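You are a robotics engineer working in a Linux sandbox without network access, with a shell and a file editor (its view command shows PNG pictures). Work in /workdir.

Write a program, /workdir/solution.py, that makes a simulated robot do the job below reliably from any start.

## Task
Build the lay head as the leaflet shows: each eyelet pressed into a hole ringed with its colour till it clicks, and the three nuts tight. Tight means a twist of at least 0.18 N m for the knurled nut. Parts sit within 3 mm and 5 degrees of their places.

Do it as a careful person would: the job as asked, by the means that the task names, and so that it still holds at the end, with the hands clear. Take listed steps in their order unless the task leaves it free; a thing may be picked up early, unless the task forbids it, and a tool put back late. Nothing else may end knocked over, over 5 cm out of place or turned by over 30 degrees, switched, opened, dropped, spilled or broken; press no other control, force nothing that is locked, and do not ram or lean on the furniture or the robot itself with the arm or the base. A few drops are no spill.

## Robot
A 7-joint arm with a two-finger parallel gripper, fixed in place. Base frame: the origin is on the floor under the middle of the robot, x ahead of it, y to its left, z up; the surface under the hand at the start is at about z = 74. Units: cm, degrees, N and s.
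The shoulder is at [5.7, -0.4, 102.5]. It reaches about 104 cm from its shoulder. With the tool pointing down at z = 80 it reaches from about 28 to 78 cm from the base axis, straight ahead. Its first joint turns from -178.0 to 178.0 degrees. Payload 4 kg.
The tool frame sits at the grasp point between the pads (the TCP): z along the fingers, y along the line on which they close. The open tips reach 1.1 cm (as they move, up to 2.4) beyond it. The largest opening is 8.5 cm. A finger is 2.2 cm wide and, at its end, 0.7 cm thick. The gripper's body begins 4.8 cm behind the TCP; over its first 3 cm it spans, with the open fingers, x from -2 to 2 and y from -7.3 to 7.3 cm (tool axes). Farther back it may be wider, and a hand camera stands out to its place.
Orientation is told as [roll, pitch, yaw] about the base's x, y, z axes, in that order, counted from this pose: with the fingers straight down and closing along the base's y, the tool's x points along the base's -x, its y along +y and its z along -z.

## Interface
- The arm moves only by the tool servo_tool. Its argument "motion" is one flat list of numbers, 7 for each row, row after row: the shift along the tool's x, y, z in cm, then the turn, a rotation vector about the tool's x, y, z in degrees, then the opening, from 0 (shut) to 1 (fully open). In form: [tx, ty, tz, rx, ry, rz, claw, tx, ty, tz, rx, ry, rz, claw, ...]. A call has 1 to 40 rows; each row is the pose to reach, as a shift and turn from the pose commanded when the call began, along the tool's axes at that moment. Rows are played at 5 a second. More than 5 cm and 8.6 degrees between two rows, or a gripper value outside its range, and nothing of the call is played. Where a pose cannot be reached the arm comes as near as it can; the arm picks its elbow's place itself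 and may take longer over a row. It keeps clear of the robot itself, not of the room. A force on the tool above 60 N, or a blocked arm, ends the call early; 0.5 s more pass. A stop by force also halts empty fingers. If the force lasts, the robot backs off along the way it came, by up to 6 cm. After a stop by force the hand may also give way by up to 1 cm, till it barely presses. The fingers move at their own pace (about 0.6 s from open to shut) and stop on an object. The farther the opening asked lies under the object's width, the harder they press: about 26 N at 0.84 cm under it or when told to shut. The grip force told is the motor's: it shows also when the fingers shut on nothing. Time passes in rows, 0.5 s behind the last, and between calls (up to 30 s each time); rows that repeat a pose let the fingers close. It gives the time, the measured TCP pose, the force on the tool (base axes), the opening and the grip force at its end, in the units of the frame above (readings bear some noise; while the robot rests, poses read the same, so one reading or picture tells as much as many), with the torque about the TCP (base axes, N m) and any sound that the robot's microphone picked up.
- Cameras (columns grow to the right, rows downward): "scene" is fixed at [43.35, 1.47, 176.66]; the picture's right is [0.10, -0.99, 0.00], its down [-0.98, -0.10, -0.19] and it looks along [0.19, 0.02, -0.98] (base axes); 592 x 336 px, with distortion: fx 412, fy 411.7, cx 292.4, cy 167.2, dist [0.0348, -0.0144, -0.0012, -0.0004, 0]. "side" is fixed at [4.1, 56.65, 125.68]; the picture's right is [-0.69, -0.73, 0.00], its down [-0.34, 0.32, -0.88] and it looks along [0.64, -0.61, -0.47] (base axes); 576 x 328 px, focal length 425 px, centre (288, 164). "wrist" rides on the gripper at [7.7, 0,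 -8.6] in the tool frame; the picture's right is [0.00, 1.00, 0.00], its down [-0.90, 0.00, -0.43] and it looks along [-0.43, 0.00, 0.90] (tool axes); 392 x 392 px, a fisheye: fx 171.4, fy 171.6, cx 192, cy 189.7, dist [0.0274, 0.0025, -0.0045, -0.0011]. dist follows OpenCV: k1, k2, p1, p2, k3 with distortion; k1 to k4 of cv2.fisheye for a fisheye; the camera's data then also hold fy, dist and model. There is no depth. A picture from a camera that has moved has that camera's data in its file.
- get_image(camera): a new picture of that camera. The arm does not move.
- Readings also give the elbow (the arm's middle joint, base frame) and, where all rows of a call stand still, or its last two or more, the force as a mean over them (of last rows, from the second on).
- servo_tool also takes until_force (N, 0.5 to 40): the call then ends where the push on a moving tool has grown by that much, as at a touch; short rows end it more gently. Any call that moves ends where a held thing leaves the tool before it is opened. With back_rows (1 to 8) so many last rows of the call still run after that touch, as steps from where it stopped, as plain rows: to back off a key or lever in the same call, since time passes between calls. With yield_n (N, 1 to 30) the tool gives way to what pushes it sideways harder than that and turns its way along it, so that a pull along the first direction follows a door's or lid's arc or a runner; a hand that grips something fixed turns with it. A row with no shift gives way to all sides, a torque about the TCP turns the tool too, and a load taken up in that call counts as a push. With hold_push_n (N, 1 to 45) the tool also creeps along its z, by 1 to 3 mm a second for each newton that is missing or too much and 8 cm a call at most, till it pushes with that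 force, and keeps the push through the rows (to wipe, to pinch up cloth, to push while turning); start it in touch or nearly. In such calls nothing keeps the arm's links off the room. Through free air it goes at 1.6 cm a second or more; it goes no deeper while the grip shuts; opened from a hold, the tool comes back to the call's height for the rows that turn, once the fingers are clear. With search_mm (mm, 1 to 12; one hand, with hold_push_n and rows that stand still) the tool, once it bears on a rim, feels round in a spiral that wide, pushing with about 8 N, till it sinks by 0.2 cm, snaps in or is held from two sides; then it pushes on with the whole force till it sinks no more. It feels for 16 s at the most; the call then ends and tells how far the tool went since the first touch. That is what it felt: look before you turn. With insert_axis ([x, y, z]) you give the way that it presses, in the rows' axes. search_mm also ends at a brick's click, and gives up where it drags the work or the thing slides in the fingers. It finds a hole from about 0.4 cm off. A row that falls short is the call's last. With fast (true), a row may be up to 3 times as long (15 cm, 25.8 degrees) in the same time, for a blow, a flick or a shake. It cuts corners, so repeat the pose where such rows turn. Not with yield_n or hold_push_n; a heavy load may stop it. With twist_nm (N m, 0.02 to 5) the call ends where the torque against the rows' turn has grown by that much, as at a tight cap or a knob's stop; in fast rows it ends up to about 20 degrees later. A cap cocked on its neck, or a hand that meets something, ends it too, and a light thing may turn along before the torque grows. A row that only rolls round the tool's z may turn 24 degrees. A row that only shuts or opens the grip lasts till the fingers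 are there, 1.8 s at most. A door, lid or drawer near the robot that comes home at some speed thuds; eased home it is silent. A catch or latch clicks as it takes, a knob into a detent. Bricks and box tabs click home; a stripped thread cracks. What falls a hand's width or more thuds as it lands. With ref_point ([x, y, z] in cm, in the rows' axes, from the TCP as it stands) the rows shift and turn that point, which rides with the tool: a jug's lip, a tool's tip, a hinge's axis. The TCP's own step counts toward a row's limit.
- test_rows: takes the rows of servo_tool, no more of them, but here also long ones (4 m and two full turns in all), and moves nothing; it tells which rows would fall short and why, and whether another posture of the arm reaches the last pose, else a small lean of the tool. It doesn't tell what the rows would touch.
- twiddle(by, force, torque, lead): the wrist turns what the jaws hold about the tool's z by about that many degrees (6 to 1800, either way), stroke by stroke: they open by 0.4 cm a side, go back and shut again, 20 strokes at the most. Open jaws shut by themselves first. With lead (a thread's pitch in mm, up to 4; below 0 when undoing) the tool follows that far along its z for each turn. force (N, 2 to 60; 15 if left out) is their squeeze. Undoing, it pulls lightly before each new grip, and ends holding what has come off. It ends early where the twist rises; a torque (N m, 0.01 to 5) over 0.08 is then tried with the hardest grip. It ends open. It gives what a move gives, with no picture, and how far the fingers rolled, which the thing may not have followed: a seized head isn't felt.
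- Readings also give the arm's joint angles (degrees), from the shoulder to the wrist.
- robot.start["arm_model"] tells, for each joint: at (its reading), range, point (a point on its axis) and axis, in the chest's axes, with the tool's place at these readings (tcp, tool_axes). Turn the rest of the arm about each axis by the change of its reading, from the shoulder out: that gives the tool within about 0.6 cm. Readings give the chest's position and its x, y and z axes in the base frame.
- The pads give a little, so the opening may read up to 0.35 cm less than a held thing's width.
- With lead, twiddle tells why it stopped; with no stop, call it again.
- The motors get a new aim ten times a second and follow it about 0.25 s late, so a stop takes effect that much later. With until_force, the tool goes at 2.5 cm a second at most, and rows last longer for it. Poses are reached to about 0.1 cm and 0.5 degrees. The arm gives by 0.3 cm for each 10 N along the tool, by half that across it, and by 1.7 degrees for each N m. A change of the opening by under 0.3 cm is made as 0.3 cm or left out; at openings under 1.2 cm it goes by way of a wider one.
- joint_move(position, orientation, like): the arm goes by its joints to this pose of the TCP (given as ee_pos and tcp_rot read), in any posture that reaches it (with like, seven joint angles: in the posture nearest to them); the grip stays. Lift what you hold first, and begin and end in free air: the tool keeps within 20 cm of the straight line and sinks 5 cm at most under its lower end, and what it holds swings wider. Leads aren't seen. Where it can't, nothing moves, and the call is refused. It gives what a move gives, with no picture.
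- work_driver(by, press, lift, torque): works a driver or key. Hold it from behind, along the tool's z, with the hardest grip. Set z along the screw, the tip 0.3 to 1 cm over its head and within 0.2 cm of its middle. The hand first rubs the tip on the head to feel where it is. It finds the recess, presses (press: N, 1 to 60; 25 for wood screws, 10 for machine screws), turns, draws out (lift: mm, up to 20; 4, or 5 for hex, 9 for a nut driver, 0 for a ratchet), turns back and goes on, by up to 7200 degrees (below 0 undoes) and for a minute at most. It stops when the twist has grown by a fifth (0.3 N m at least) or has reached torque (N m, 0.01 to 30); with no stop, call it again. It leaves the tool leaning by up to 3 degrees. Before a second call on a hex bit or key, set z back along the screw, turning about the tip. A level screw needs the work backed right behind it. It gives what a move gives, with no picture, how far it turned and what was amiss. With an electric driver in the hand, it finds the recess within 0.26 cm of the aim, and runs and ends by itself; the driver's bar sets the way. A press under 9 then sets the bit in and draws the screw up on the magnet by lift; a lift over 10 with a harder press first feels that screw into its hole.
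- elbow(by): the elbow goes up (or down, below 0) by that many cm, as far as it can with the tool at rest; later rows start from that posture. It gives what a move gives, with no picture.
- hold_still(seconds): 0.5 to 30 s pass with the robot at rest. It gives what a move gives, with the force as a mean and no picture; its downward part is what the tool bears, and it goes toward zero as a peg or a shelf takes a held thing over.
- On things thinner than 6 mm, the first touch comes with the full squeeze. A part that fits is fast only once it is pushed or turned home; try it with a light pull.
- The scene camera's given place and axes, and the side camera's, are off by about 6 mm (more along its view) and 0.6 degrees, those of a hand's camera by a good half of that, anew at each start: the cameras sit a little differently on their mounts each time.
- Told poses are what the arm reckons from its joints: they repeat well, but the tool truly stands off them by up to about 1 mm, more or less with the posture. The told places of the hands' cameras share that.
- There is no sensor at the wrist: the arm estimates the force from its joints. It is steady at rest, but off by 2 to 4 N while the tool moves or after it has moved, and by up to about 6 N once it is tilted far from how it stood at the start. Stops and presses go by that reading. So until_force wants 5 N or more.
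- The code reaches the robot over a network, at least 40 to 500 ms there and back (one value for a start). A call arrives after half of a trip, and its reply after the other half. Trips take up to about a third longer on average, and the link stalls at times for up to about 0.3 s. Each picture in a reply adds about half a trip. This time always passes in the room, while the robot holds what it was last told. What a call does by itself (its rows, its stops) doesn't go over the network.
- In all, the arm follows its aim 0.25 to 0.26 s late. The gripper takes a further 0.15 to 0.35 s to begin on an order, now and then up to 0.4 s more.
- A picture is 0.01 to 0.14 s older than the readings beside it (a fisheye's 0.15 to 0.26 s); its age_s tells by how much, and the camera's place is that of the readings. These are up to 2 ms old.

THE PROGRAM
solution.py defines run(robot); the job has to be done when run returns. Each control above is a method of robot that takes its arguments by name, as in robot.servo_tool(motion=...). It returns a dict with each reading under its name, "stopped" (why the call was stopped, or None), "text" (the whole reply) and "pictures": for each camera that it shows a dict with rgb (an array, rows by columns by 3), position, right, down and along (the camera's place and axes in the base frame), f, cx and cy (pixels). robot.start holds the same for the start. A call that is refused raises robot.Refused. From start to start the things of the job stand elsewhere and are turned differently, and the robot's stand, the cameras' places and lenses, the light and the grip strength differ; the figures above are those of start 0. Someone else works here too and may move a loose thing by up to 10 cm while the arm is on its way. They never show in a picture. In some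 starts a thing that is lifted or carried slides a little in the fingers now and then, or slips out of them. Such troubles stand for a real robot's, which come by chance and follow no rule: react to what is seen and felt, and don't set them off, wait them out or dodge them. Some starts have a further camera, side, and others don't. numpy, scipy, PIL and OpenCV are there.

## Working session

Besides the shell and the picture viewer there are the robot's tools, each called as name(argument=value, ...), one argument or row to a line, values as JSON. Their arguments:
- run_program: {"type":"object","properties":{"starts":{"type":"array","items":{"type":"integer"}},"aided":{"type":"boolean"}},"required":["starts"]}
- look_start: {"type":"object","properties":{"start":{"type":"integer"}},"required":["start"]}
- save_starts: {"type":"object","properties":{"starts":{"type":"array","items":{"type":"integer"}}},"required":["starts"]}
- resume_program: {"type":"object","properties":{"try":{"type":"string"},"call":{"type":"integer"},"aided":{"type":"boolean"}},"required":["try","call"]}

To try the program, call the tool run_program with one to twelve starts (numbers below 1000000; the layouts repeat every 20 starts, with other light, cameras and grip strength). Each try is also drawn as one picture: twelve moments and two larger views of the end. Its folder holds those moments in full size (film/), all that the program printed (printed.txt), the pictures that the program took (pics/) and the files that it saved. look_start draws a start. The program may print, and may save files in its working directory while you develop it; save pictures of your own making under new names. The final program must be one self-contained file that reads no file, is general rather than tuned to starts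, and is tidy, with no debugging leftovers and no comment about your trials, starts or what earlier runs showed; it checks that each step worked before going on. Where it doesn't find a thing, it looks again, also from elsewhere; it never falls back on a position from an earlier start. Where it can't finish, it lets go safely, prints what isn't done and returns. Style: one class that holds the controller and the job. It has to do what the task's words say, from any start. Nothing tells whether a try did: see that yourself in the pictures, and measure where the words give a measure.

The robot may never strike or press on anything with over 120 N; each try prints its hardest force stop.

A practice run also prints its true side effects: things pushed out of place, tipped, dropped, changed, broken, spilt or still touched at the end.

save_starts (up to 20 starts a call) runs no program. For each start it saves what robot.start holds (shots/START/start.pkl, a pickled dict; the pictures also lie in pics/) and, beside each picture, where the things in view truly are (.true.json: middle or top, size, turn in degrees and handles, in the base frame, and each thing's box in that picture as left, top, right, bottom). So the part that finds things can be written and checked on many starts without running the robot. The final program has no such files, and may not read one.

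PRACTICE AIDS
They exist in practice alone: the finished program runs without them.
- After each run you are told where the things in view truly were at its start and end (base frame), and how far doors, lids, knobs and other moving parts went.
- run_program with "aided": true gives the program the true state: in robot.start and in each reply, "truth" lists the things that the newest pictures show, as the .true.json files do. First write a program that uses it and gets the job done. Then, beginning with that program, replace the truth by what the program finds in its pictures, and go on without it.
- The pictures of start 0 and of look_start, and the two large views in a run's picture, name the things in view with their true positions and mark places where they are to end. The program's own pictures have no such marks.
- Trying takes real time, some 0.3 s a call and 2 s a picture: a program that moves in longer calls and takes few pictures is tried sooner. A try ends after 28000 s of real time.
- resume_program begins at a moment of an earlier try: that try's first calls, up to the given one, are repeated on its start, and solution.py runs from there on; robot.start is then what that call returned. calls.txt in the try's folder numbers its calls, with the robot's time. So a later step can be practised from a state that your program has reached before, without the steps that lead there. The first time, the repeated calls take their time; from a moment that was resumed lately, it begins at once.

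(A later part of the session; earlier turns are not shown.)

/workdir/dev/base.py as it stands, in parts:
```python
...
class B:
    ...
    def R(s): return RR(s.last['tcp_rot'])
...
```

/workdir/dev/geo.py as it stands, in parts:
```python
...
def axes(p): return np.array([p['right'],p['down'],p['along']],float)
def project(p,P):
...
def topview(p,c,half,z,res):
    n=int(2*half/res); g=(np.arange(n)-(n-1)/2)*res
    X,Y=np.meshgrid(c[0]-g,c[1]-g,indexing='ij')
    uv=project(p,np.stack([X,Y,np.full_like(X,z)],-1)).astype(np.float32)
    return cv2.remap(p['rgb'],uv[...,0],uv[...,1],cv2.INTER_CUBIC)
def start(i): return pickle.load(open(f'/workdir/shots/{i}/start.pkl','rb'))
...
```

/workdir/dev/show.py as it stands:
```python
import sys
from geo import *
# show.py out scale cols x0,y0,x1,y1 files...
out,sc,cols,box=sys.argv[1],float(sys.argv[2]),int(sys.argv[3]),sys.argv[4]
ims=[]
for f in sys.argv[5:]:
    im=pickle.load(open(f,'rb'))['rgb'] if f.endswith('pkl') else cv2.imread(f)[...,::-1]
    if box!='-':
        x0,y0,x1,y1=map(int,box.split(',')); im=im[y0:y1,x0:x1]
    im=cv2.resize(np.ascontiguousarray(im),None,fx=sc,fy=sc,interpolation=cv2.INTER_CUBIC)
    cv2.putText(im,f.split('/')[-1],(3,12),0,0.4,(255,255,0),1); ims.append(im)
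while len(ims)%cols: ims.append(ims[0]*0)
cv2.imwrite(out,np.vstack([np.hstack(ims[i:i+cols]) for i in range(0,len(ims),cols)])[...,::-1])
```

View /tmp/a.png

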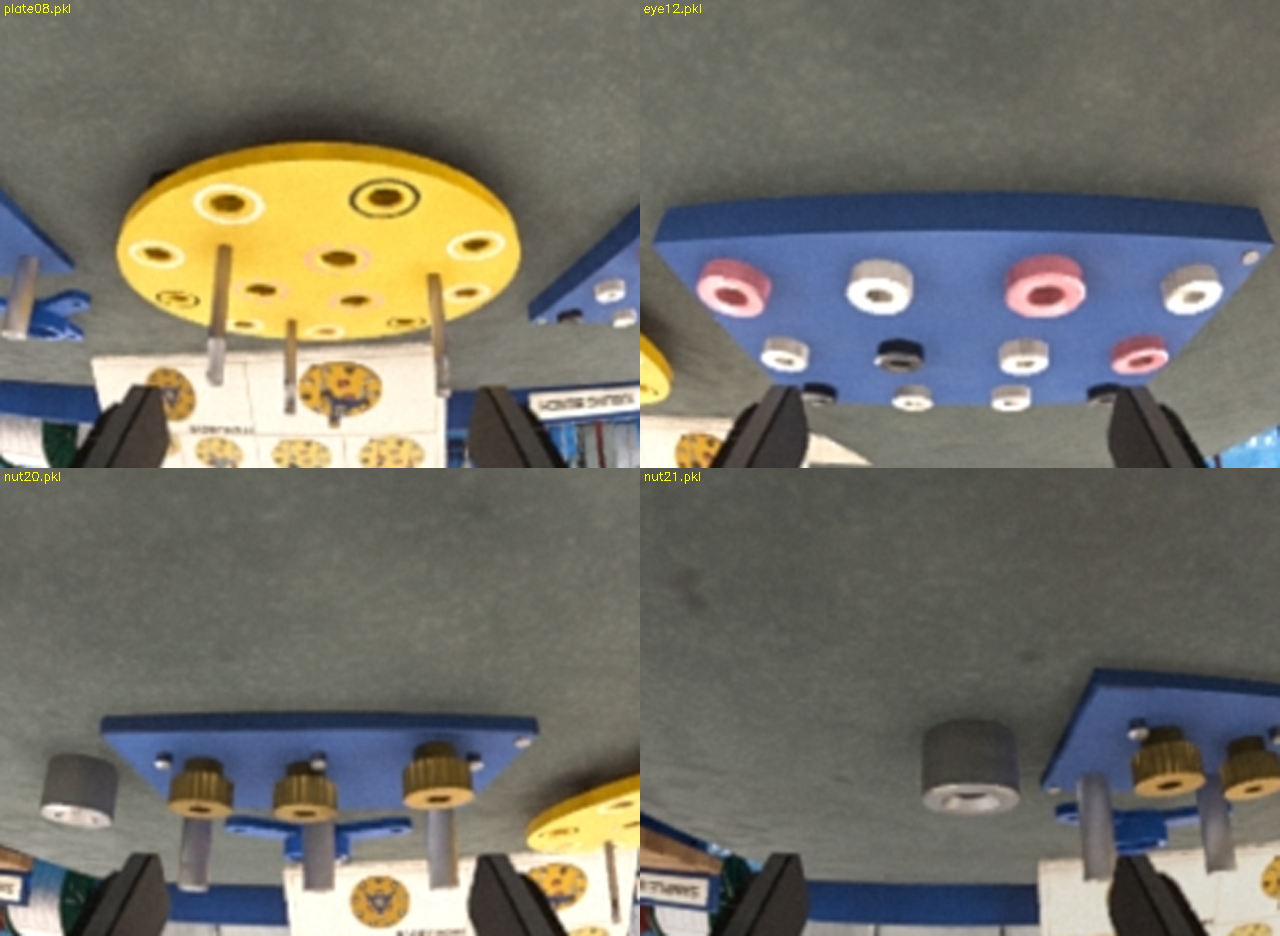

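View /tmp/b.png

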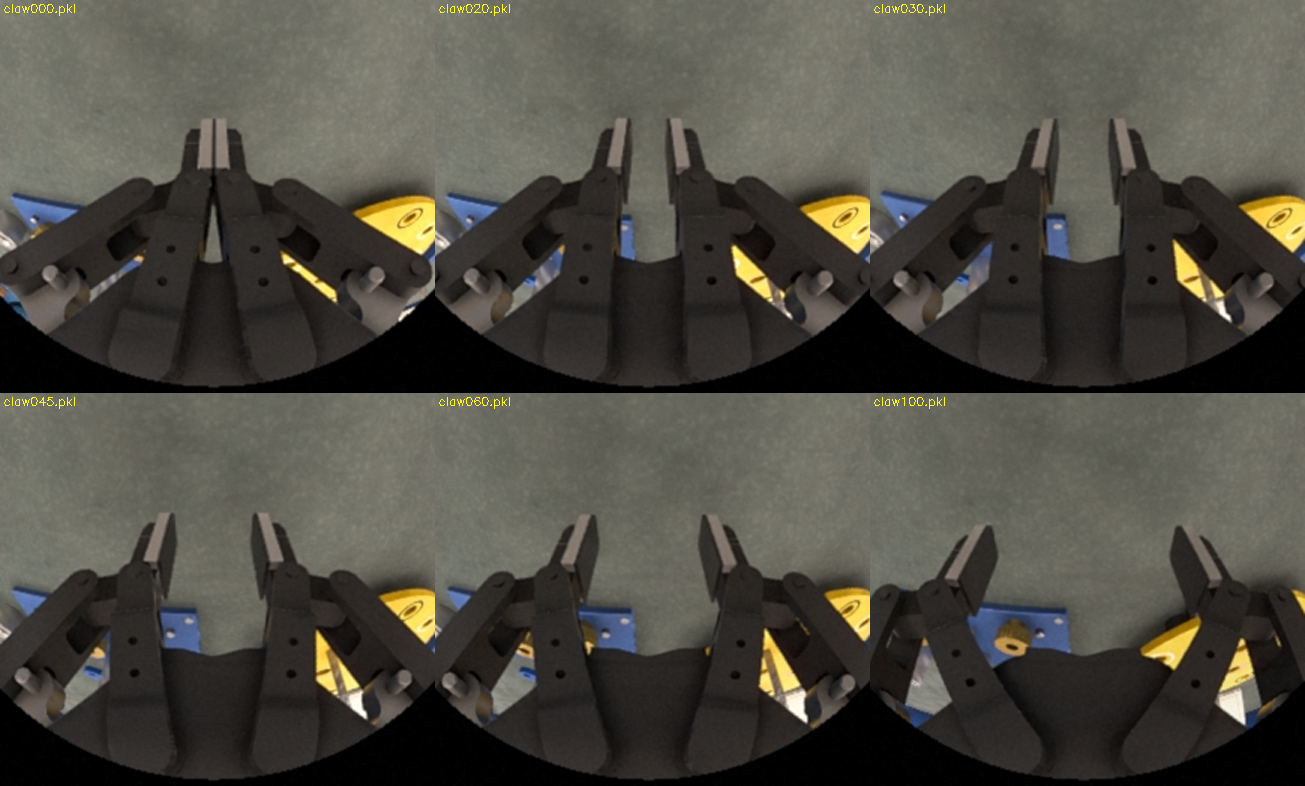

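```bash
cd /workdir/dev; python3 -c "
from geo import *
import glob
for f in sorted(glob.glob('../runs/004_start0/[pen]*.pkl'))[::3]:
    p=pickle.load(open(f,'rb')); print(f[-12:],np.round(p['R'].T@(p['position']-p['ee']),3),np.round(p['R'].T@p['along'],4),np.round(p['R'].T@p['right'],4),p['age_s'],p['position'],p['right'])
ims=[]
for k in range(6):
    p=pickle.load(open(f'../runs/004_start0/plate{k:02d}.pkl','rb')); ims.append(topview(p,(63.4,4.6),12.6,76.2,0.06))
cv2.imwrite('/tmp/a.png',np.vstack([np.hstack(ims[i:i+3]) for i in range(0,6,3)])[...,::-1])
"
```

```text
t0/eye09.pkl [ 7.761e+00 -3.000e-03 -8.683e+00] [-4.301e-01 -7.000e-04  9.028e-01] [0.0022 1.     0.0018] 0.232 [57.79 32.   92.1 ] [-0.0057  1.      0.0017]
t0/eye12.pkl [ 7.691 -0.03  -8.682] [-0.4314  0.0017  0.9022] [ 2.2e-03  1.0e+00 -8.0e-04] 0.248 [45.93 32.   84.02] [ 0.0015  1.     -0.0035]
t0/nut15.pkl [ 7.693 -0.102 -8.676] [-4.322e-01  9.000e-04  9.018e-01] [ 1.4e-03  1.0e+00 -3.0e-04] 0.239 [ 57.92 -15.97  94.05] [ 0.9386  0.345  -0.0014]
t0/nut18.pkl [ 7.675 -0.082 -8.707] [-4.304e-01  4.000e-04  9.026e-01] [1.1e-03 1.0e+00 1.0e-04] 0.255 [ 70.52 -16.28  94.03] [0.7624 0.6467 0.0225]
t0/nut21.pkl [ 7.68  -0.04  -8.698] [-0.4307  0.0018  0.9024] [ 2.6e-03  1.0e+00 -8.0e-04] 0.23 [ 41.93 -33.05  82.13] [-0.0059  1.     -0.0013]
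/plate02.pkl [ 7.735  0.012 -8.697] [-4.297e-01  7.000e-04  9.031e-01] [2.3e-03 1.0e+00 3.0e-04] 0.237 [63.   -0.1  96.07] [-8.672e-01  4.980e-01 -3.000e-04]
/plate05.pkl [ 7.649 -0.074 -8.71 ] [-0.4311  0.0015  0.9024] [ 2.9e-03  1.0e+00 -3.0e-04] 0.26 [63.97  8.95 96.12] [ 0.9407 -0.3393 -0.0032]
/plate08.pkl [ 7.686 -0.06  -8.705] [-0.4307  0.0026  0.9025] [ 0.0027  1.     -0.0015] 0.235 [39.93  4.51 86.1 ] [-4.7e-03  1.0e+00 -9.0e-04]
```

View /tmp/a.png

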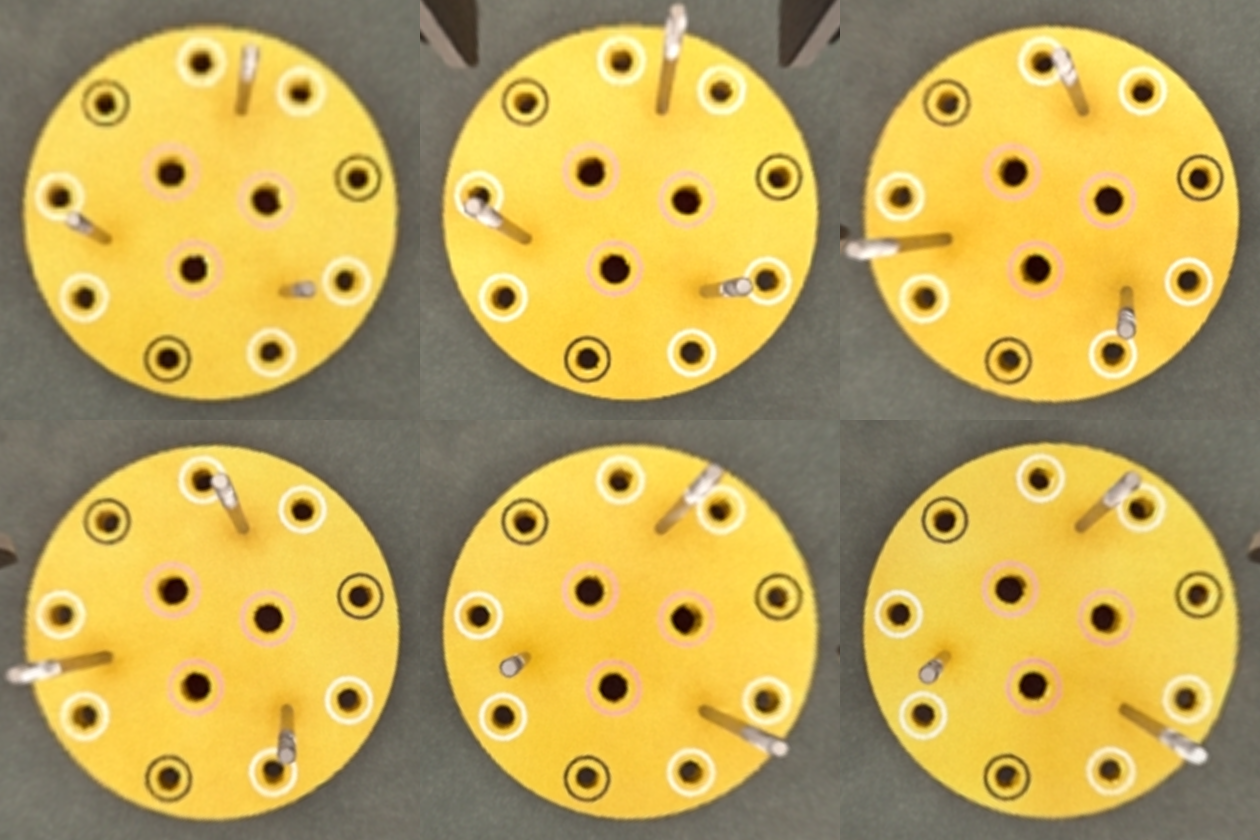

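```bash
cd /workdir/dev; python3 -c "
from geo import *
import glob
np.set_printoptions(suppress=True,precision=3)
A0=None
for f in sorted(glob.glob('../runs/004_start0/*.pkl')):
    p=pickle.load(open(f,'rb')); A=axes(p)@p['R']
    if A0 is None: A0=np.array([[0,1,0],[-0.9025,0,-0.4307],[-0.4307,0,0.9025]])
    print(f[-11:-4],p['R'].T@(p['position']-p['ee']),Rot.from_matrix(A.T@A0).as_rotvec(degrees=True),p['ee'],p['position'])
" | head -28
```

```text
claw000 [ 7.77  -0.007 -8.707] [ 0.063  0.01  -0.092] [44.97 -9.93 77.99] [37.17 -9.91 86.67]
claw020 [ 7.76   0.003 -8.697] [ 0.051  0.008 -0.077] [45.   -9.97 78.  ] [37.21 -9.94 86.67]
claw030 [ 7.77  -0.023 -8.677] [ 0.057 -0.055 -0.128] [45.07 -9.97 78.04] [ 37.27 -10.02  86.69]
claw045 [ 7.75  -0.031 -8.667] [ 0.039 -0.046 -0.138] [ 44.92 -10.02  78.  ] [ 37.14 -10.01  86.64]
claw060 [ 7.75  -0.014 -8.693] [ 0.105 -0.032 -0.091] [ 45.07 -10.03  78.  ] [37.35 -9.99 86.72]
claw100 [ 7.76  -0.012 -8.683] [ 0.015 -0.023 -0.088] [ 45.02 -10.04  78.02] [ 37.29 -10.05  86.73]
0/eye09 [ 7.761 -0.003 -8.683] [ 0.105  0.041 -0.125] [65.52 32.06 83.39] [57.79 32.   92.1 ]
0/eye10 [ 7.736  0.077 -8.716] [ 0.007  0.09  -0.105] [64.66 35.23 81.4 ] [61.95 28.   90.13]
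0/eye11 [ 7.721 -0.093 -8.67 ] [ 0.033 -0.063 -0.139] [67.94 31.07 81.43] [61.94 35.93 90.1 ]
0/eye12 [ 7.691 -0.03  -8.682] [-0.045 -0.042 -0.127] [57.21 31.98 81.32] [45.93 32.   84.02]
0/nut13 [ 7.75  -0.039 -8.69 ] [ 0.087  0.03  -0.102] [ 61.56 -20.16  85.58] [ 53.81 -20.14  94.27]
0/nut14 [ 7.745  0.034 -8.683] [ 0.078  0.035 -0.094] [ 61.92 -19.35  85.41] [ 58.01 -26.    94.12]
0/nut15 [ 7.693 -0.102 -8.676] [-0.019 -0.089 -0.079] [ 60.64 -23.15  85.36] [ 57.92 -15.97  94.05]
0/nut16 [ 7.775 -0.052 -8.684] [ 0.052 -0.032 -0.094] [ 67.73 -30.05  85.45] [ 59.94 -30.09  94.12]
0/nut17 [ 7.753 -0.037 -8.697] [ 0.069 -0.032 -0.101] [ 77.   -19.94  86.87] [ 67.88 -20.01  94.12]
0/nut18 [ 7.675 -0.082 -8.707] [ 0.006  0.021 -0.062] [ 75.88 -22.19  85.6 ] [ 70.52 -16.28  94.03]
0/nut19 [ 7.757 -0.    -8.689] [ 0.02   0.061 -0.104] [ 75.7  -20.39  85.42] [ 68.4  -23.35  94.  ]
0/nut20 [ 7.68  -0.02  -8.698] [-0.049  0.004 -0.128] [ 50.49 -20.03  81.33] [ 38.91 -20.09  82.07]
0/nut21 [ 7.68  -0.04  -8.698] [-0.044 -0.002 -0.15 ] [ 53.51 -32.97  81.39] [ 41.93 -33.05  82.13]
plate00 [ 7.75  -0.04  -8.697] [ 0.073  0.008 -0.119] [65.76  4.67 95.48] [ 57.98   4.6  104.15]
plate01 [ 7.76  -0.035 -8.69 ] [ 0.072 -0.02  -0.127] [65.64  4.67 87.4 ] [57.88  4.62 96.09]
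plate02 [ 7.735  0.012 -8.697] [ 0.018  0.069 -0.134] [66.87  6.58 87.36] [63.   -0.1  96.07]
plate03 [ 7.655  0.065 -8.69 ] [ 0.003  0.115 -0.09 ] [61.36  7.17 87.37] [63.96 -0.03 96.06]
plate04 [ 7.68  -0.057 -8.681] [ 0.038 -0.009 -0.145] [66.83  2.39 87.44] [62.88  9.03 96.08]
plate05 [ 7.649 -0.074 -8.71 ] [-0.015 -0.023 -0.166] [61.41  1.79 87.37] [63.97  8.95 96.12]
plate06 [ 7.78  -0.041 -8.679] [ 0.055 -0.002 -0.079] [68.04  4.64 86.2 ] [61.92  4.67 96.12]
plate07 [ 7.702 -0.011 -8.694] [ 0.013  0.021 -0.133] [58.21  4.56 88.53] [47.98  4.57 94.03]
plate08 [ 7.686 -0.06  -8.705] [-0.085 -0.    -0.157] [51.52  4.59 85.38] [39.93  4.51 86.1 ]
```

```bash
cd /workdir/dev; cat > ba0.py <<'E'
from geo import *
from scipy.optimize import least_squares
from scipy.ndimage import map_coordinates
np.set_printoptions(suppress=True,precision=3,linewidth=160)
A0=Rot.from_euler('y',0).as_matrix()
a=np.radians(25.5); A0=np.array([[0,1,0],[-np.cos(a),0,-np.sin(a)],[-np.sin(a),0,np.cos(a)]]); C0=np.array([7.7,0,-8.68])
def calib(p,he,mode='tool'):
    q=dict(p); D=Rot.from_rotvec(he[3:],degrees=True).as_matrix()
    if mode=='tool': R,ee=p['R'],p['ee']
    else: R=axes(p).T@A0; ee=p['position']-R@C0
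    q['position']=ee+R@(C0+he[:3]); A=A0@D.T@R.T
    q['right'],q['down'],q['along']=A; return q
def samp(p,P):
    uv=project(p,P); im=p['rgb'].astype(np.float32)
    return np.stack([map_coordinates(im[...,c],[uv[...,1],uv[...,0]],order=3,mode='nearest') for c in range(3)],-1)
def ring(p,c,r,sig,kind='ridge',span=0.35):
    c=np.array(c,float); an=np.arange(48)*np.pi/24; n=np.stack([np.cos(an),np.sin(an),0*an],-1); t=np.linspace(-span,span,41)
    for it in range(3):
        S=samp(p,c+n[:,None]*(r+t)[None,:,None])@np.array(sig,float)
        if kind=='edge': S=np.gradient(S,axis=1)
        k=np.clip(S.argmax(1),1,39); i=np.arange(48); y0,y1,y2=S[i,k-1],S[i,k],S[i,k+1]
        o=t[k]+np.clip(0.5*(y0-y2)/(y0-2*y1+y2-1e-9),-1,1)*(t[1]-t[0])
        f=least_squares(lambda x:n[:,:2]@x[:2]+x[2]-o,[0,0,0],loss='cauchy',f_scale=0.03)
        c[:2]+=f.x[:2]; rr=r+f.x[2]; r=rr
    return c,rr,np.mean(np.abs(f.fun)<0.04)
if __name__=='__main__':
    V=[pickle.load(open(f'../runs/004_start0/plate{k:02d}.pkl','rb')) for k in range(8)]
    ang=np.radians(np.r_[60,180,300,20,100,140,220,260,340,60,180,300])
    col='pppwwwwwwkkk'; SIG={'p':[0,0,1],'w':[0,0,1],'k':[-1,-1,0]}
    def pts(x): 
        rad=np.r_[[x[4]]*3,[x[5]]*9]; a=ang+np.radians(x[3]); return np.stack([x[0]+rad*np.cos(a),x[1]+rad*np.sin(a),0*a+x[2]],-1)
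    for mode in ('tool','cam'):
        x=np.r_[63.4,4.6,76.0,-17,3.4,9.0,np.zeros(6)]
        for it in range(2):
            obs=[];rads=[]
            for p in V:
                q=calib(p,x[6:],mode); o=[];rs=[]
                for P,c in zip(pts(x),col):
                    cc,r,g=ring(q,P,1.6 if c=='p' else 1.3,SIG[c]); o.append(np.r_[project(q,cc),g]); rs.append(r)
                obs.append(o); rads.append(rs)
            obs=np.array(obs)
            def res(x): return np.concatenate([((project(calib(p,x[6:],mode),pts(x))-o[:,:2])*(o[:,2:]>0.6)).ravel() for p,o in zip(V,obs)])
            f=least_squares(res,x,loss='soft_l1',f_scale=0.3); x=f.x
        print(mode,x,'rms',np.sqrt(np.mean(f.fun**2))); print(np.median(rads,0)); print(f.fun.reshape(len(V),12,2).mean(1).T); print(f.fun.reshape(len(V),12,2).std(1).T); print(obs[...,2].mean(1))
        print(np.sqrt(np.diag(np.linalg.inv(f.jac.T@f.jac)))*0.2)
E
python3 ba0.py
```

```text
tool [ 63.33    4.566  76.168 -16.487   3.39    8.972  -0.183   0.027   0.441   0.193   0.017  -0.077] rms 0.06978607405100178
[1.502 1.498 1.502 1.253 1.256 1.256 1.256 1.255 1.256 1.258 1.258 1.256]
[[-0.01  -0.033 -0.02  -0.002 -0.03   0.001 -0.014  0.117]
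 [ 0.033  0.002  0.061 -0.07  -0.028  0.047 -0.031 -0.015]]
[[0.051 0.045 0.068 0.049 0.065 0.069 0.038 0.06 ]
 [0.043 0.045 0.038 0.058 0.037 0.074 0.058 0.055]]
[0.977 0.965 0.977 0.981 0.984 0.988 1.    0.918]
[0.003 0.003 0.025 0.1   0.008 0.016 0.022 0.021 0.051 0.052 0.053 0.098]
cam [ 63.271   4.526  76.32  -16.843   3.408   9.016  -0.136   0.048   0.203   0.132  -0.015   0.4  ] rms 0.08090774232487981
[1.51  1.507 1.51  1.26  1.262 1.262 1.262 1.263 1.262 1.266 1.265 1.265]
[[ 0.096  0.054 -0.049 -0.029 -0.12  -0.002  0.087 -0.043]
 [ 0.043 -0.013  0.025 -0.083  0.029  0.029 -0.027 -0.004]]
[[0.029 0.042 0.075 0.06  0.066 0.085 0.055 0.063]
 [0.056 0.043 0.038 0.072 0.055 0.06  0.053 0.045]]
[0.979 0.965 0.976 0.981 0.986 0.988 1.    0.918]
[0.003 0.003 0.025 0.097 0.008 0.017 0.023 0.022 0.053 0.054 0.053 0.095]
```

```bash
cd /workdir/dev; cat > meas.py <<'E'
from ba0 import *
L=lambda n: pickle.load(open(f'../runs/004_start0/{n}.pkl','rb'))
he=np.array([-0.183,0.027,0.40,0.193,0.017,-0.077])
def multi(names,c,r,sig,kind='edge',span=0.25):
    c=np.array(c,float); V=[calib(L(n),he) for n in names]
    for it in range(4):
        o=[ring(q,c,r,sig,kind,span) for q in V]
        obs=[(q,project(q,a[0])) for q,a in zip(V,o)]
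        c=tri(obs); r=np.median([a[1] for a in o])
    print(c,round(r,3),[round(a[2],2) for a in o],np.array([project(q,c)-u for q,u in obs]).std().round(2)); return c
def sideview(p,c,w=4,z0=73.5,z1=83.5,res=0.025):
    d=np.array(c[:2])-p['position'][:2]; d/=np.linalg.norm(d); u=np.array([d[1],-d[0],0])
    S,Z=np.meshgrid(np.arange(-w/2,w/2,res),np.arange(z1,z0,-res))
    P=np.r_[c[:2],0]+S[...,None]*u+Z[...,None]*[0,0,1]; uv=project(p,P).astype(np.float32)
    im=cv2.remap(p['rgb'],uv[...,0],uv[...,1],cv2.INTER_CUBIC)
    for z in np.arange(np.ceil(z0),z1,1): 
        v=int((z1-z)/res); cv2.line(im,(0,v),(12,v),(255,0,0),1); cv2.putText(im,'%d'%z,(12,v+4),0,0.35,(255,0,0),1)
    for s in np.arange(-2,2.1,0.5): cv2.line(im,(int((s+w/2)/res),0),(int((s+w/2)/res),8),(255,0,0),1)
    return im
if __name__=='__main__':
    E=['eye09','eye10','eye11']
    print('eyelets'); multi(E,[58.5,34.8,76.4],1.3,[-1,0,0]); multi(E,[64.1,34.8,76.4],1.05,[-1,0,0]); multi(E,[58.5,29.4,76.4],1.05,[-1,0,0]);multi(E,[58.5,34.8,76.4],0.6,[1,0,0]); multi(E,[64.1,34.8,76.4],0.45,[1,0,0])
    N=['nut13','nut14','nut15','nut16']
    print('spacers')
    for y in (-13.5,-20,-26.5): multi(N,[62,y,79.8],0.8,[-1,0,0]); multi(N,[62,y,79.8],0.42,[1,0,0],span=0.2)
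    print('nuts'); q=calib(L('nut13'),he); cv2.imwrite('/tmp/t.png',topview(q,(58,-20),10,76.8,0.04)[...,::-1])
    from scipy import ndimage as ni
    im=topview(q,(58,-20),10,76.8,0.04).astype(float); m=ni.binary_fill_holes((im[...,0]>170)&(im[...,2]<130)); lab,n=ni.label(m); nuts=[]
    for k in range(1,n+1):
        if 2000<(lab==k).sum()<6000:
            v,u=ni.center_of_mass(lab==k); c=[58-(v-249.5)*0.04,-20-(u-249.5)*0.04,76.8]; nuts.append(multi(N,c,1.4,[-1,0,0])); multi(N,nuts[-1],0.45,[1,0,0])
    print('die'); d=multi(N,[59.5,-32.5,76.8],2.0,[-1,0,0])
    C=['nut17','nut18','nut19','nut16']
    print('carrier'); c=multi(C,[74.7,-20.1,76.2],2.5,[0,0,-1]); multi(C,c,2.05,[0,0,1])
    for a in (-1,119,239): 
        h=multi(C,[74.7+6.4*np.cos(np.radians(a)),-20.1+6.4*np.sin(np.radians(a)),74.6],0.45,[0,0,1]); print('   r',np.linalg.norm(h[:2]-c[:2]))
    ims=[sideview(calib(L('nut20'),he),n) for n in nuts]+[sideview(calib(L('nut21'),he),d,w=5)]
    for a in (103.5,223.5): ims.append(sideview(calib(L('plate08'),he),[63.33+6.4*np.cos(np.radians(a)),4.57+6.4*np.sin(np.radians(a))],w=3))
    ims.append(sideview(calib(L('eye12'),he),[58.5,34.8]));
    a=np.hstack(ims)
    b=np.hstack([topview(calib(L('nut17'),he),c,8,z,0.04) for z in (74.6,76.2)]+[topview(calib(L('nut16'),he),d,4,76.8,0.02)])
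    w=max(a.shape[1],b.shape[1]); pad=lambda x:np.pad(x,((0,0),(0,w-x.shape[1]),(0,0)))
    cv2.imwrite('/tmp/a.png',np.vstack([pad(a),pad(b)])[...,::-1])
E
python3 meas.py
```

```text
eyelets
[58.512 34.775 76.246] 1.31 [np.float64(0.85), np.float64(0.94), np.float64(1.0)] 0.11
[64.108 34.783 76.209] 1.074 [np.float64(0.85), np.float64(0.9), np.float64(0.98)] 0.11
[58.515 29.374 76.221] 1.073 [np.float64(0.92), np.float64(0.96), np.float64(0.77)] 0.03
[58.514 34.772 76.297] 0.627 [np.float64(1.0), np.float64(1.0), np.float64(1.0)] 0.13
[64.102 34.769 76.299] 0.422 [np.float64(1.0), np.float64(1.0), np.float64(0.9)] 0.07
spacers
[ 61.942 -13.514  79.749] 0.817 [np.float64(0.98), np.float64(0.79), np.float64(0.98), np.float64(0.83)] 0.15
[ 61.935 -13.519  79.735] 0.421 [np.float64(1.0), np.float64(0.96), np.float64(1.0), np.float64(0.85)] 0.12
[ 61.975 -20.004  79.704] 0.801 [np.float64(0.98), np.float64(0.96), np.float64(0.98), np.float64(0.96)] 0.08
[ 61.975 -19.99   79.667] 0.424 [np.float64(0.94), np.float64(0.96), np.float64(0.96), np.float64(1.0)] 0.11
[ 61.975 -26.488  79.742] 0.79 [np.float64(0.98), np.float64(1.0), np.float64(1.0), np.float64(1.0)] 0.09
[ 61.976 -26.499  79.679] 0.432 [np.float64(0.98), np.float64(0.94), np.float64(0.92), np.float64(0.98)] 0.12
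nuts
[ 57.559 -20.606  76.868] 1.386 [np.float64(1.0), np.float64(0.96), np.float64(1.0), np.float64(0.96)] 0.06
[ 57.556 -20.599  76.874] 0.457 [np.float64(1.0), np.float64(0.98), np.float64(1.0), np.float64(1.0)] 0.09
[ 57.084 -25.04   76.844] 1.386 [np.float64(0.98), np.float64(0.98), np.float64(0.98), np.float64(1.0)] 0.07
[ 57.075 -25.043  76.847] 0.46 [np.float64(1.0), np.float64(1.0), np.float64(1.0), np.float64(1.0)] 0.13
[ 55.48  -15.372  76.882] 1.386 [np.float64(0.94), np.float64(0.98), np.float64(0.96), np.float64(0.9)] 0.09
[ 55.476 -15.375  76.887] 0.46 [np.float64(1.0), np.float64(1.0), np.float64(1.0), np.float64(0.98)] 0.07
die
[ 59.499 -32.475  76.665] 1.974 [np.float64(0.62), np.float64(0.88), np.float64(0.65), np.float64(0.88)] 0.15
carrier
[ 74.582 -20.051  76.821] 2.142 [np.float64(0.23), np.float64(0.31), np.float64(0.19), np.float64(0.23)] 1.39
[ 75.036 -19.899  75.94 ] 2.078 [np.float64(0.17), np.float64(0.27), np.float64(0.23), np.float64(0.27)] 1.33
[ 80.811 -20.131  74.945] 0.362 [np.float64(0.62), np.float64(0.48), np.float64(0.69), np.float64(0.33)] 0.2
   r 6.228788323201277
[ 71.764 -14.49   74.77 ] 0.454 [np.float64(0.4), np.float64(0.42), np.float64(0.4), np.float64(0.6)] 0.65
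   r 6.234035911627575
[ 71.407 -25.556  74.8  ] 0.318 [np.float64(0.44), np.float64(0.56), np.float64(0.6), np.float64(0.38)] 0.48
   r 6.355520923244507
```

View /tmp/a.png

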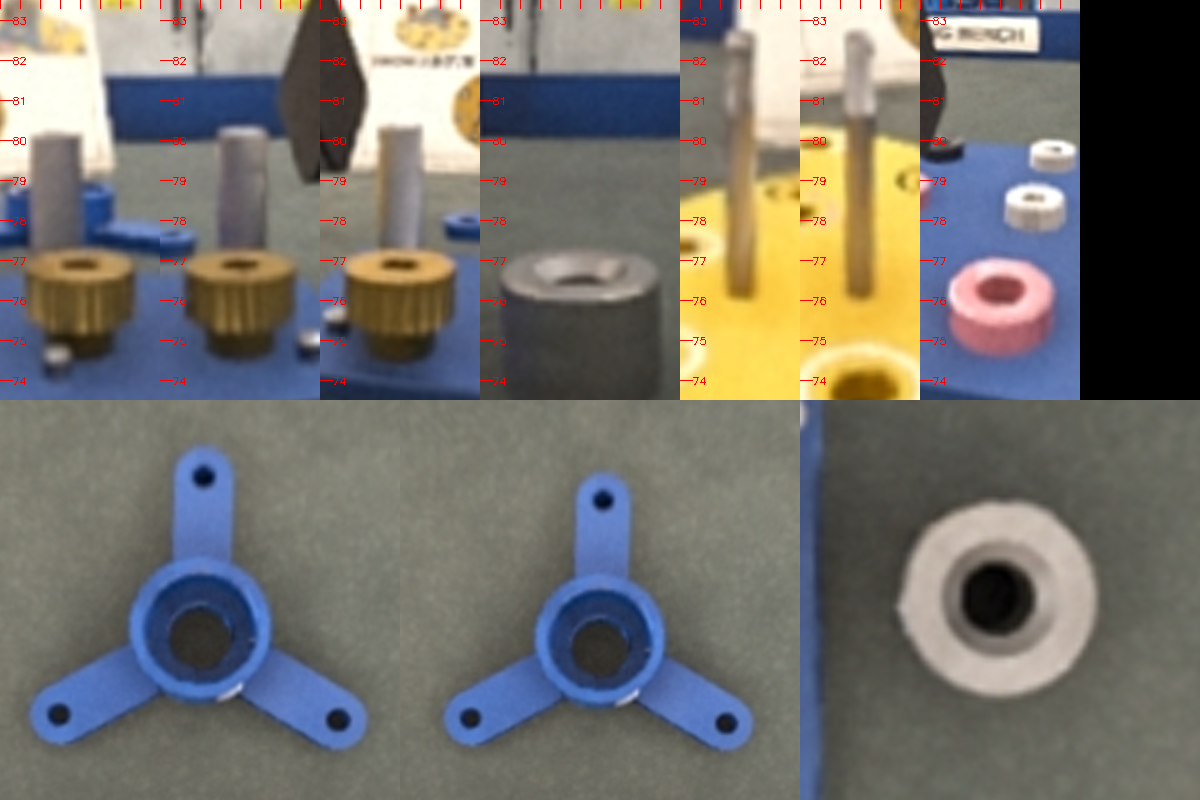

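```bash
cd /workdir; cat > dev/base.py <<'E'
import numpy as np, cv2, pickle, time
from scipy.spatial.transform import Rotation as Rot
np.set_printoptions(suppress=True,precision=2,linewidth=200)
R0=np.diag([-1.,1,-1])
def RR(rpy): return Rot.from_euler('xyz',rpy,degrees=True).as_matrix()@R0
def TR(yaw,tilt=0): return Rot.from_euler('ZY',[yaw,-tilt],degrees=True).as_matrix()@R0
SKIP=('time_s','ee_pos','tcp_rot','ft_force','moment','finger_gap','finger_force','stopped','text','pictures','truth','elbow','chest position','chest axes','joint angles',"joints allow a turn about the tool's z of",'arm_model')
class B:
    def __init__(s,robot):
        s.r=robot; s.last=robot.start; s.claw=min(1,robot.start['finger_gap']/8.5); s.f=open('text.log','w'); s.g=open('short.log','w'); s.sync()
    def sync(s): s.cp,s.cR=s.p,s.R
    @property
    def p(s): return np.array(s.last['ee_pos'],float)
    @property
    def R(s): return RR(s.last['tcp_rot'])
    def rows(s,p,R,claw,step=4.,turn=7.,n=None):
        d=s.cR.T@(np.asarray(p,float)-s.cp); w=Rot.from_matrix(s.cR.T@R).as_rotvec(degrees=True)
        n=n or int(max(1,np.ceil(np.linalg.norm(d)/step),np.ceil(np.linalg.norm(w)/turn)))
        return [[*(d*k/n),*(w*k/n),claw] for k in range(1,n+1)]
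    def servo(s,rows,tag='',**kw):
        l=s.last=s.r.servo_tool(motion=[float(x) for r in rows for x in r],**kw); s.claw=rows[-1][6]
        s.cp=s.cp+s.cR@rows[-1][:3]; s.cR=s.cR@Rot.from_rotvec(rows[-1][3:6],degrees=True).as_matrix()
        s.log(l,tag)
        if l['stopped'] or 'hold_push_n' in kw: s.sync()
        return l
    def log(s,l,tag=''):
        s.f.write(l['text']+'\n\n'); s.f.flush(); s.last=l
        print(tag,l['time_s'],s.p,'e',s.p-s.cp,Rot.from_matrix(s.R@s.cR.T).as_rotvec(degrees=True).round(1),'F',l['ft_force'],'Mz',l['moment'][2],'g',l['finger_gap'],l['finger_force'],(l['stopped'] or '')[:150],{k:v for k,v in l.items() if k not in SKIP} or '',file=s.g,flush=True)
    def go(s,p,R=None,claw=None,step=4.,turn=7.,n=None,rest=0,**kw):
        R=s.cR if R is None else R; claw=s.claw if claw is None else claw
        r=s.rows(p,R,claw,step,turn,n); return s.servo(r+r[-1:]*rest,**kw)
    def pic(s,name,cam='wrist'):
        o=s.last=s.r.hold_still(seconds=0.5); g=s.r.get_image(camera=cam); p=g['pictures'][cam]
        pickle.dump(dict(p,ee=np.array(o['ee_pos']),R=RR(o['tcp_rot']),gap=o['finger_gap'],q=o['joint angles'],truth=g.get('truth')),open(name+'.pkl','wb')); return p
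    def home(s):
        s.log(s.r.joint_move(position=[52,4,100],orientation=[0,0,0],like=[-35,50,-80,85,-130,-90,-40])); s.cp,s.cR=np.array([52.,4,100]),R0
E
cat dev/base.py > solution.py; cat >> solution.py <<'E'
def run(robot):
    b=B(robot); b.home()
    P=np.array([58.51,34.78,82.])
    b.go(P,TR(0),0.45,tag='arrive')
    for i in range(2): b.go(P,tag='same')
    for i in range(1,5): b.go(P+[0.03*i,0,0],tag='x+')
    for i in range(1,4): b.go(P+[0.12,0.04*i,0],tag='y+')
    b.go(P+[0,0,4],tag='up'); b.go(P,tag='down fast'); b.go(P+[0,0,4],tag='up'); b.go(P,step=0.5,tag='down slow')
    b.go(P+[0,0,4],tag='up'); b.go(P,rest=4,tag='down rest');b.log(robot.hold_still(seconds=2))
    b.go([58.51,34.78,77.5],step=0.5,until_force=6,tag='touch tray')
    b.go(b.p+[0,0,0.25],tag='lift'); b.go(b.cp,claw=0,rest=3,tag='grip'); b.pic('grip')
    b.go(b.cp+[0,0,3],step=0.5,tag='pull'); b.pic('held')
    b.go(b.cp+[0,0,6])
    a=np.radians(-16.5+180); H=np.array([63.33+3.4*np.cos(a),4.566+3.4*np.sin(a),87])
    b.go(H,tag='over'); b.pic('over')
    b.go([*H[:2],80.2],tag='near'); b.pic('near')
    b.go([*H[:2],78.2],step=0.2,until_force=6,tag='touch'); b.pic('touch')
    b.go(b.cp-[0,0,1.8],step=0.2,until_force=35,tag='press'); b.pic('press')
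    b.go(b.cp,claw=0.45,rest=2,tag='open'); b.go(b.cp+[0,0,3]); b.pic('after')
    b.go(b.cp,claw=0,rest=3); b.go(b.cp-[0,0,3],step=0.3,until_force=6,tag='top touch')
    b.go(b.cp-[0,0,2],step=0.2,until_force=40,tag='top press'); b.go(b.cp+[0,0,4]);b.pic('after2')
    b.go([63.33,4.57,81]); b.go([63.33,4.57,78],step=0.2,until_force=6,tag='plate touch')
    b.go([63.33,4.57,90])
E
```

```text
(no output)
```

run_program(
  starts=[0],
  aided=true,
)

```text
start 0: the program ran to its end; ended at 79 s after 52 calls; force stops 0; side effects: none; picture: runs/005_start0/film.png
truly, at the start (base frame, cm): lay plate middle [63.4, 4.6, 78.4], turned -107.0 degrees; die carrier middle [74.7, -20.1, 75.1], turned -91.0 degrees; closing die middle [59.5, -32.5, 75.4], turned -90.0 degrees; long spacer middle [62.0, -13.5, 77.3], turned -90.0 degrees; long spacer middle [62.0, -20.0, 77.3], turned -90.0 degrees; long spacer middle [62.0, -26.5, 77.3], turned -90.0 degrees; pink eyelet middle [58.5, 34.8, 75.6], turned -90.0 degrees; pink eyelet middle [64.1, 40.2, 75.6], turned -90.0 degrees; pink eyelet middle [58.5, 24.0, 75.6], turned -90.0 degrees; black eyelet middle [64.1, 29.4, 75.6], turned -90.0 degrees; white eyelet middle [69.7, 34.8, 75.6], turned -90.0 degrees; white eyelet middle [58.5, 40.2, 75.6], turned -90.0 degrees; black eyelet middle [69.7, 24.0, 75.6], turned -90.0 degrees; white eyelet middle [58.5, 29.4, 75.6], turned -90.0 degrees; white eyelet middle [64.1, 34.8, 75.6], turned -90.0 degrees; black eyelet middle [69.7, 40.2, 75.6], turned -90.0 degrees
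truly, at the end (base frame, cm): lay plate middle [63.3, 4.6, 78.4], turned -107.0 degrees; die carrier middle [74.7, -20.1, 75.1], turned -91.0 degrees; closing die middle [59.5, -32.5, 75.4], turned -90.0 degrees; long spacer middle [62.0, -13.5, 77.3], turned -90.0 degrees; long spacer middle [62.0, -20.0, 77.3], turned -90.0 degrees; long spacer middle [62.0, -26.5, 77.3], turned -90.0 degrees; pink eyelet middle [60.1, 5.5, 76.2], turned -90.0 degrees; pink eyelet middle [64.1, 40.2, 75.6], turned -90.0 degrees; pink eyelet middle [58.5, 24.0, 75.6], turned -90.0 degrees; black eyelet middle [64.1, 29.4, 75.6], turned -90.0 degrees; white eyelet middle [69.7, 34.8, 75.6], turned -90.0 degrees; white eyelet middle [58.5, 40.2, 75.6], turned -90.0 degrees; black eyelet middle [69.7, 24.0, 75.6], turned -90.0 degrees; white eyelet middle [58.5, 29.4, 75.6], turned -90.0 degrees; white eyelet middle [64.1, 34.8, 75.6], turned -90.0 degrees; black eyelet middle [69.7, 40.2, 75.6], turned -90.0 degrees
```

```bash
cd /workdir; cat runs/005_start0/short.log
```

```text
 17.2 [ 51.98   3.99 100.01] e [ 6.36 -1.93 -9.12] [-0.2  0.1 -0.1] F [0.8, -0.4, -1.0] Mz 0.01 g 8.51 0.0  
arrive 19.8 [58.47 34.87 82.02] e [-0.04  0.09  0.02] [-0.3  0.2 -0.1] F [-0.5, -0.8, 0.2] Mz -0.12 g 3.89 0.0  
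same 20.6 [58.47 34.76 82.03] e [-0.04 -0.02  0.03] [-0.1  0.  -0.1] F [0.0, -0.7, 0.1] Mz -0.19 g 3.89 0.0  {'mean force': [-0.21, -0.71, 0.01]}
same 21.3 [58.47 34.76 82.04] e [-0.04 -0.02  0.04] [-0.1  0.  -0.1] F [-0.2, -0.7, 0.0] Mz -0.18 g 3.89 0.1  {'mean force': [-0.18, -0.71, 0.04]}
x+ 22.1 [58.57 34.76 82.02] e [ 0.03 -0.02  0.02] [-0.1  0.1 -0.1] F [0.1, -0.7, 0.5] Mz -0.12 g 3.89 0.1  
x+ 22.9 [58.56 34.77 82.01] e [-0.01 -0.01  0.01] [-0.1  0.1 -0.1] F [0.1, -0.8, 0.4] Mz -0.13 g 3.89 0.0  
x+ 23.6 [58.56 34.77 82.02] e [-0.04 -0.01  0.02] [-0.1  0.  -0.1] F [0.0, -0.9, 0.5] Mz -0.12 g 3.89 0.0  
x+ 24.4 [58.56 34.76 82.01] e [-0.07 -0.02  0.01] [-0.1  0.  -0.1] F [-0.1, -0.8, 0.5] Mz -0.11 g 3.89 0.0  
y+ 25.2 [58.64 34.79 82.  ] e [ 0.01 -0.03  0.  ] [-0.1  0.1 -0.1] F [0.3, -0.8, 0.3] Mz -0.09 g 3.89 0.0  
y+ 25.9 [58.67 34.91 82.01] e [0.04 0.05 0.01] [-0.1  0.  -0.1] F [0.4, -0.9, 0.4] Mz -0.05 g 3.89 0.1  
y+ 26.7 [58.67 34.9  81.99] e [ 0.04  0.   -0.01] [-0.1  0.1 -0.1] F [0.2, -1.0, 0.4] Mz -0.05 g 3.89 0.0  
up 27.7 [58.5  34.76 86.06] e [-0.01 -0.02  0.06] [-0.1  0.  -0.1] F [1.4, 1.3, -0.2] Mz -0.18 g 3.89 0.0  
down fast 28.6 [58.5  34.74 82.  ] e [-0.01 -0.04  0.  ] [-0.1  0.  -0.1] F [1.7, 1.7, -1.0] Mz 0.0 g 3.89 0.1  
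up 29.4 [58.49 34.76 85.99] e [-0.02 -0.02 -0.01] [-0.1  0.   0. ] F [1.4, 0.3, -1.2] Mz -0.08 g 3.89 0.1  
down slow 31.5 [58.52 34.73 81.96] e [ 0.01 -0.05 -0.04] [-0.1  0.1 -0.1] F [1.7, 1.1, -0.1] Mz -0.06 g 3.89 0.1  
up 33.0 [58.47 34.8  85.96] e [-0.04  0.02 -0.04] [-0.1  0.  -0.1] F [0.7, 0.6, -1.0] Mz -0.15 g 3.89 0.1  
down rest 35.4 [58.48 34.73 82.02] e [-0.03 -0.05  0.02] [-0.1  0.  -0.1] F [0.4, -0.4, -1.2] Mz 0.01 g 3.89 0.0  {'mean force': [0.61, -0.33, -1.37]}
 37.9 [58.48 34.73 82.01] e [-0.03 -0.05  0.01] [-0.1  0.  -0.1] F [0.3, -0.4, -1.2] Mz 0.0 g 3.89 0.0  {'mean force': [0.45, -0.4, -1.21]}
touch tray 40.7 [58.47 34.79 77.82] e [-0.04  0.01  0.32] [-0.1  0.1 -0.1] F [1.6, -0.8, 0.5] Mz -0.09 g 3.89 0.1 stopped in row 9: the force on the tool changed by as much as was asked; the commanded pose now lies on the row's line, as far along as the tool got {'stopped in row 9': "the force on the tool changed by as much as was asked; the commanded pose now lies on the row's line, as far along as the tool got"}
lift 41.5 [58.54 34.82 78.09] e [0.07 0.03 0.02] [-0.  -0.1  0. ] F [1.4, -0.2, -0.3] Mz -0.08 g 3.89 0.0  
grip 43.4 [58.54 34.81 78.1 ] e [0.07 0.02 0.03] [-0.  -0.1  0. ] F [1.5, -0.2, -0.2] Mz -0.08 g 2.61 25.4  {'mean force': [1.47, -0.24, -0.23]}
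pull 46.4 [58.49 34.78 81.08] e [ 0.02 -0.01  0.01] [-0.  -0.1  0. ] F [1.6, 1.0, -0.8] Mz -0.2 g 2.61 26.0  
 48.5 [58.48 34.79 87.1 ] e [0.01 0.   0.03] [-0.   0.   0.1] F [1.2, 0.1, -1.5] Mz 0.0 g 2.61 26.3  
over 50.7 [60.15  5.53 86.91] e [ 0.08 -0.   -0.09] [ 0.1 -0.   0.1] F [0.9, 1.1, -1.0] Mz -0.14 g 2.61 25.8  
near 52.9 [60.19  5.54 80.19] e [ 0.12  0.01 -0.01] [-0.  -0.1  0.1] F [1.0, 1.3, -0.3] Mz -0.06 g 2.61 25.8  
touch 55.9 [60.16  5.56 79.39] e [0.09 0.03 1.19] [0. 0. 0.] F [1.1, 1.6, 0.4] Mz -0.07 g 2.61 26.2 stopped in row 7: the force on the tool changed by as much as was asked; the commanded pose now lies on the row's line, as far along as the tool got {'stopped in row 7': "the force on the tool changed by as much as was asked; the commanded pose now lies on the row's line, as far along as the tool got"}
press 59.5 [60.16  5.56 78.66] e [0.   0.   1.07] [-0.  -0.1  0. ] F [-4.7, -0.3, 18.9] Mz -0.02 g 2.61 25.9  {'heard': 'snap'}
open 62.6 [60.23  5.76 78.67] e [0.07 0.2  1.08] [-0.1 -0.   0.4] F [3.1, 3.9, 0.2] Mz 0.14 g 3.8 0.0  {'mean force': [2.47, 3.12, 0.37]}
 63.4 [60.11  5.51 80.55] e [-0.05 -0.05 -0.04] [0. 0. 0.] F [1.2, 1.1, 0.1] Mz 0.0 g 3.83 0.1  
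 66.6 [60.1   5.53 80.58] e [-0.06 -0.03 -0.01] [0. 0. 0.] F [1.4, 0.9, 0.0] Mz -0.02 g 0.0 21.4  {'mean force': [1.42, 0.84, 0.0]}
top touch 68.5 [60.16  5.49 79.39] e [ 0.   -0.07  1.8 ] [0. 0. 0.] F [0.0, 1.5, 1.1] Mz 0.0 g 0.0 21.0 stopped in row 7: the force on the tool changed by as much as was asked; the commanded pose now lies on the row's line, as far along as the tool got {'stopped in row 7': "the force on the tool changed by as much as was asked; the commanded pose now lies on the row's line, as far along as the tool got"}
top press 71.0 [60.17  5.5  79.37] e [0.01 0.01 1.98] [-0.2 -0.2 -0. ] F [-10.3, -1.4, 35.4] Mz 0.01 g 0.0 15.8  
 71.8 [60.17  5.48 81.33] e [ 0.01 -0.01 -0.06] [-0.  -0.1  0. ] F [1.5, 0.9, -0.8] Mz -0.09 g 0.0 21.5  
 73.8 [63.26  4.57 80.92] e [-0.07  0.   -0.08] [ 0.1  0.2 -0. ] F [0.5, 1.2, 0.0] Mz -0.03 g 0.0 20.9  
plate touch 77.5 [63.33  4.57 78.56] e [0.   0.   0.56] [0. 0. 0.] F [1.2, 1.0, -0.2] Mz -0.07 g 0.0 21.5 stopped in row 15: the force on the tool changed by as much as was asked; the commanded pose now lies on the row's line, as far along as the tool got {'stopped in row 15': "the force on the tool changed by as much as was asked; the commanded pose now lies on the row's line, as far along as the tool got"}
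 79.4 [63.28  4.53 89.9 ] e [-0.05 -0.04 -0.1 ] [0. 0. 0.] F [2.4, -0.2, 0.2] Mz -0.04 g 0.0 20.8  
```

```bash
cd /workdir/dev; R=../runs/005_start0; python3 show.py /tmp/a.png 3 3 122,130,262,260 $R/grip.pkl $R/held.pkl $R/over.pkl $R/near.pkl $R/press.pkl $R/after2.pkl; grep -n -B3 -A3 "heard" $R/text.log | head -30
```

```text
353-joints allow a turn about the tool's z of: [160.0, -230.0]
354-chest position: [-0.08, -0.02, 102.48]
355-chest axes: [[1.0, 0.0, 0.0005], [0.0, 1.0, 0.0001], [-0.0005, -0.0001, 1.0]]
356:heard: snap
357-
358-time_s: 62.6
359-ee_pos: [60.23, 5.76, 78.67]
```

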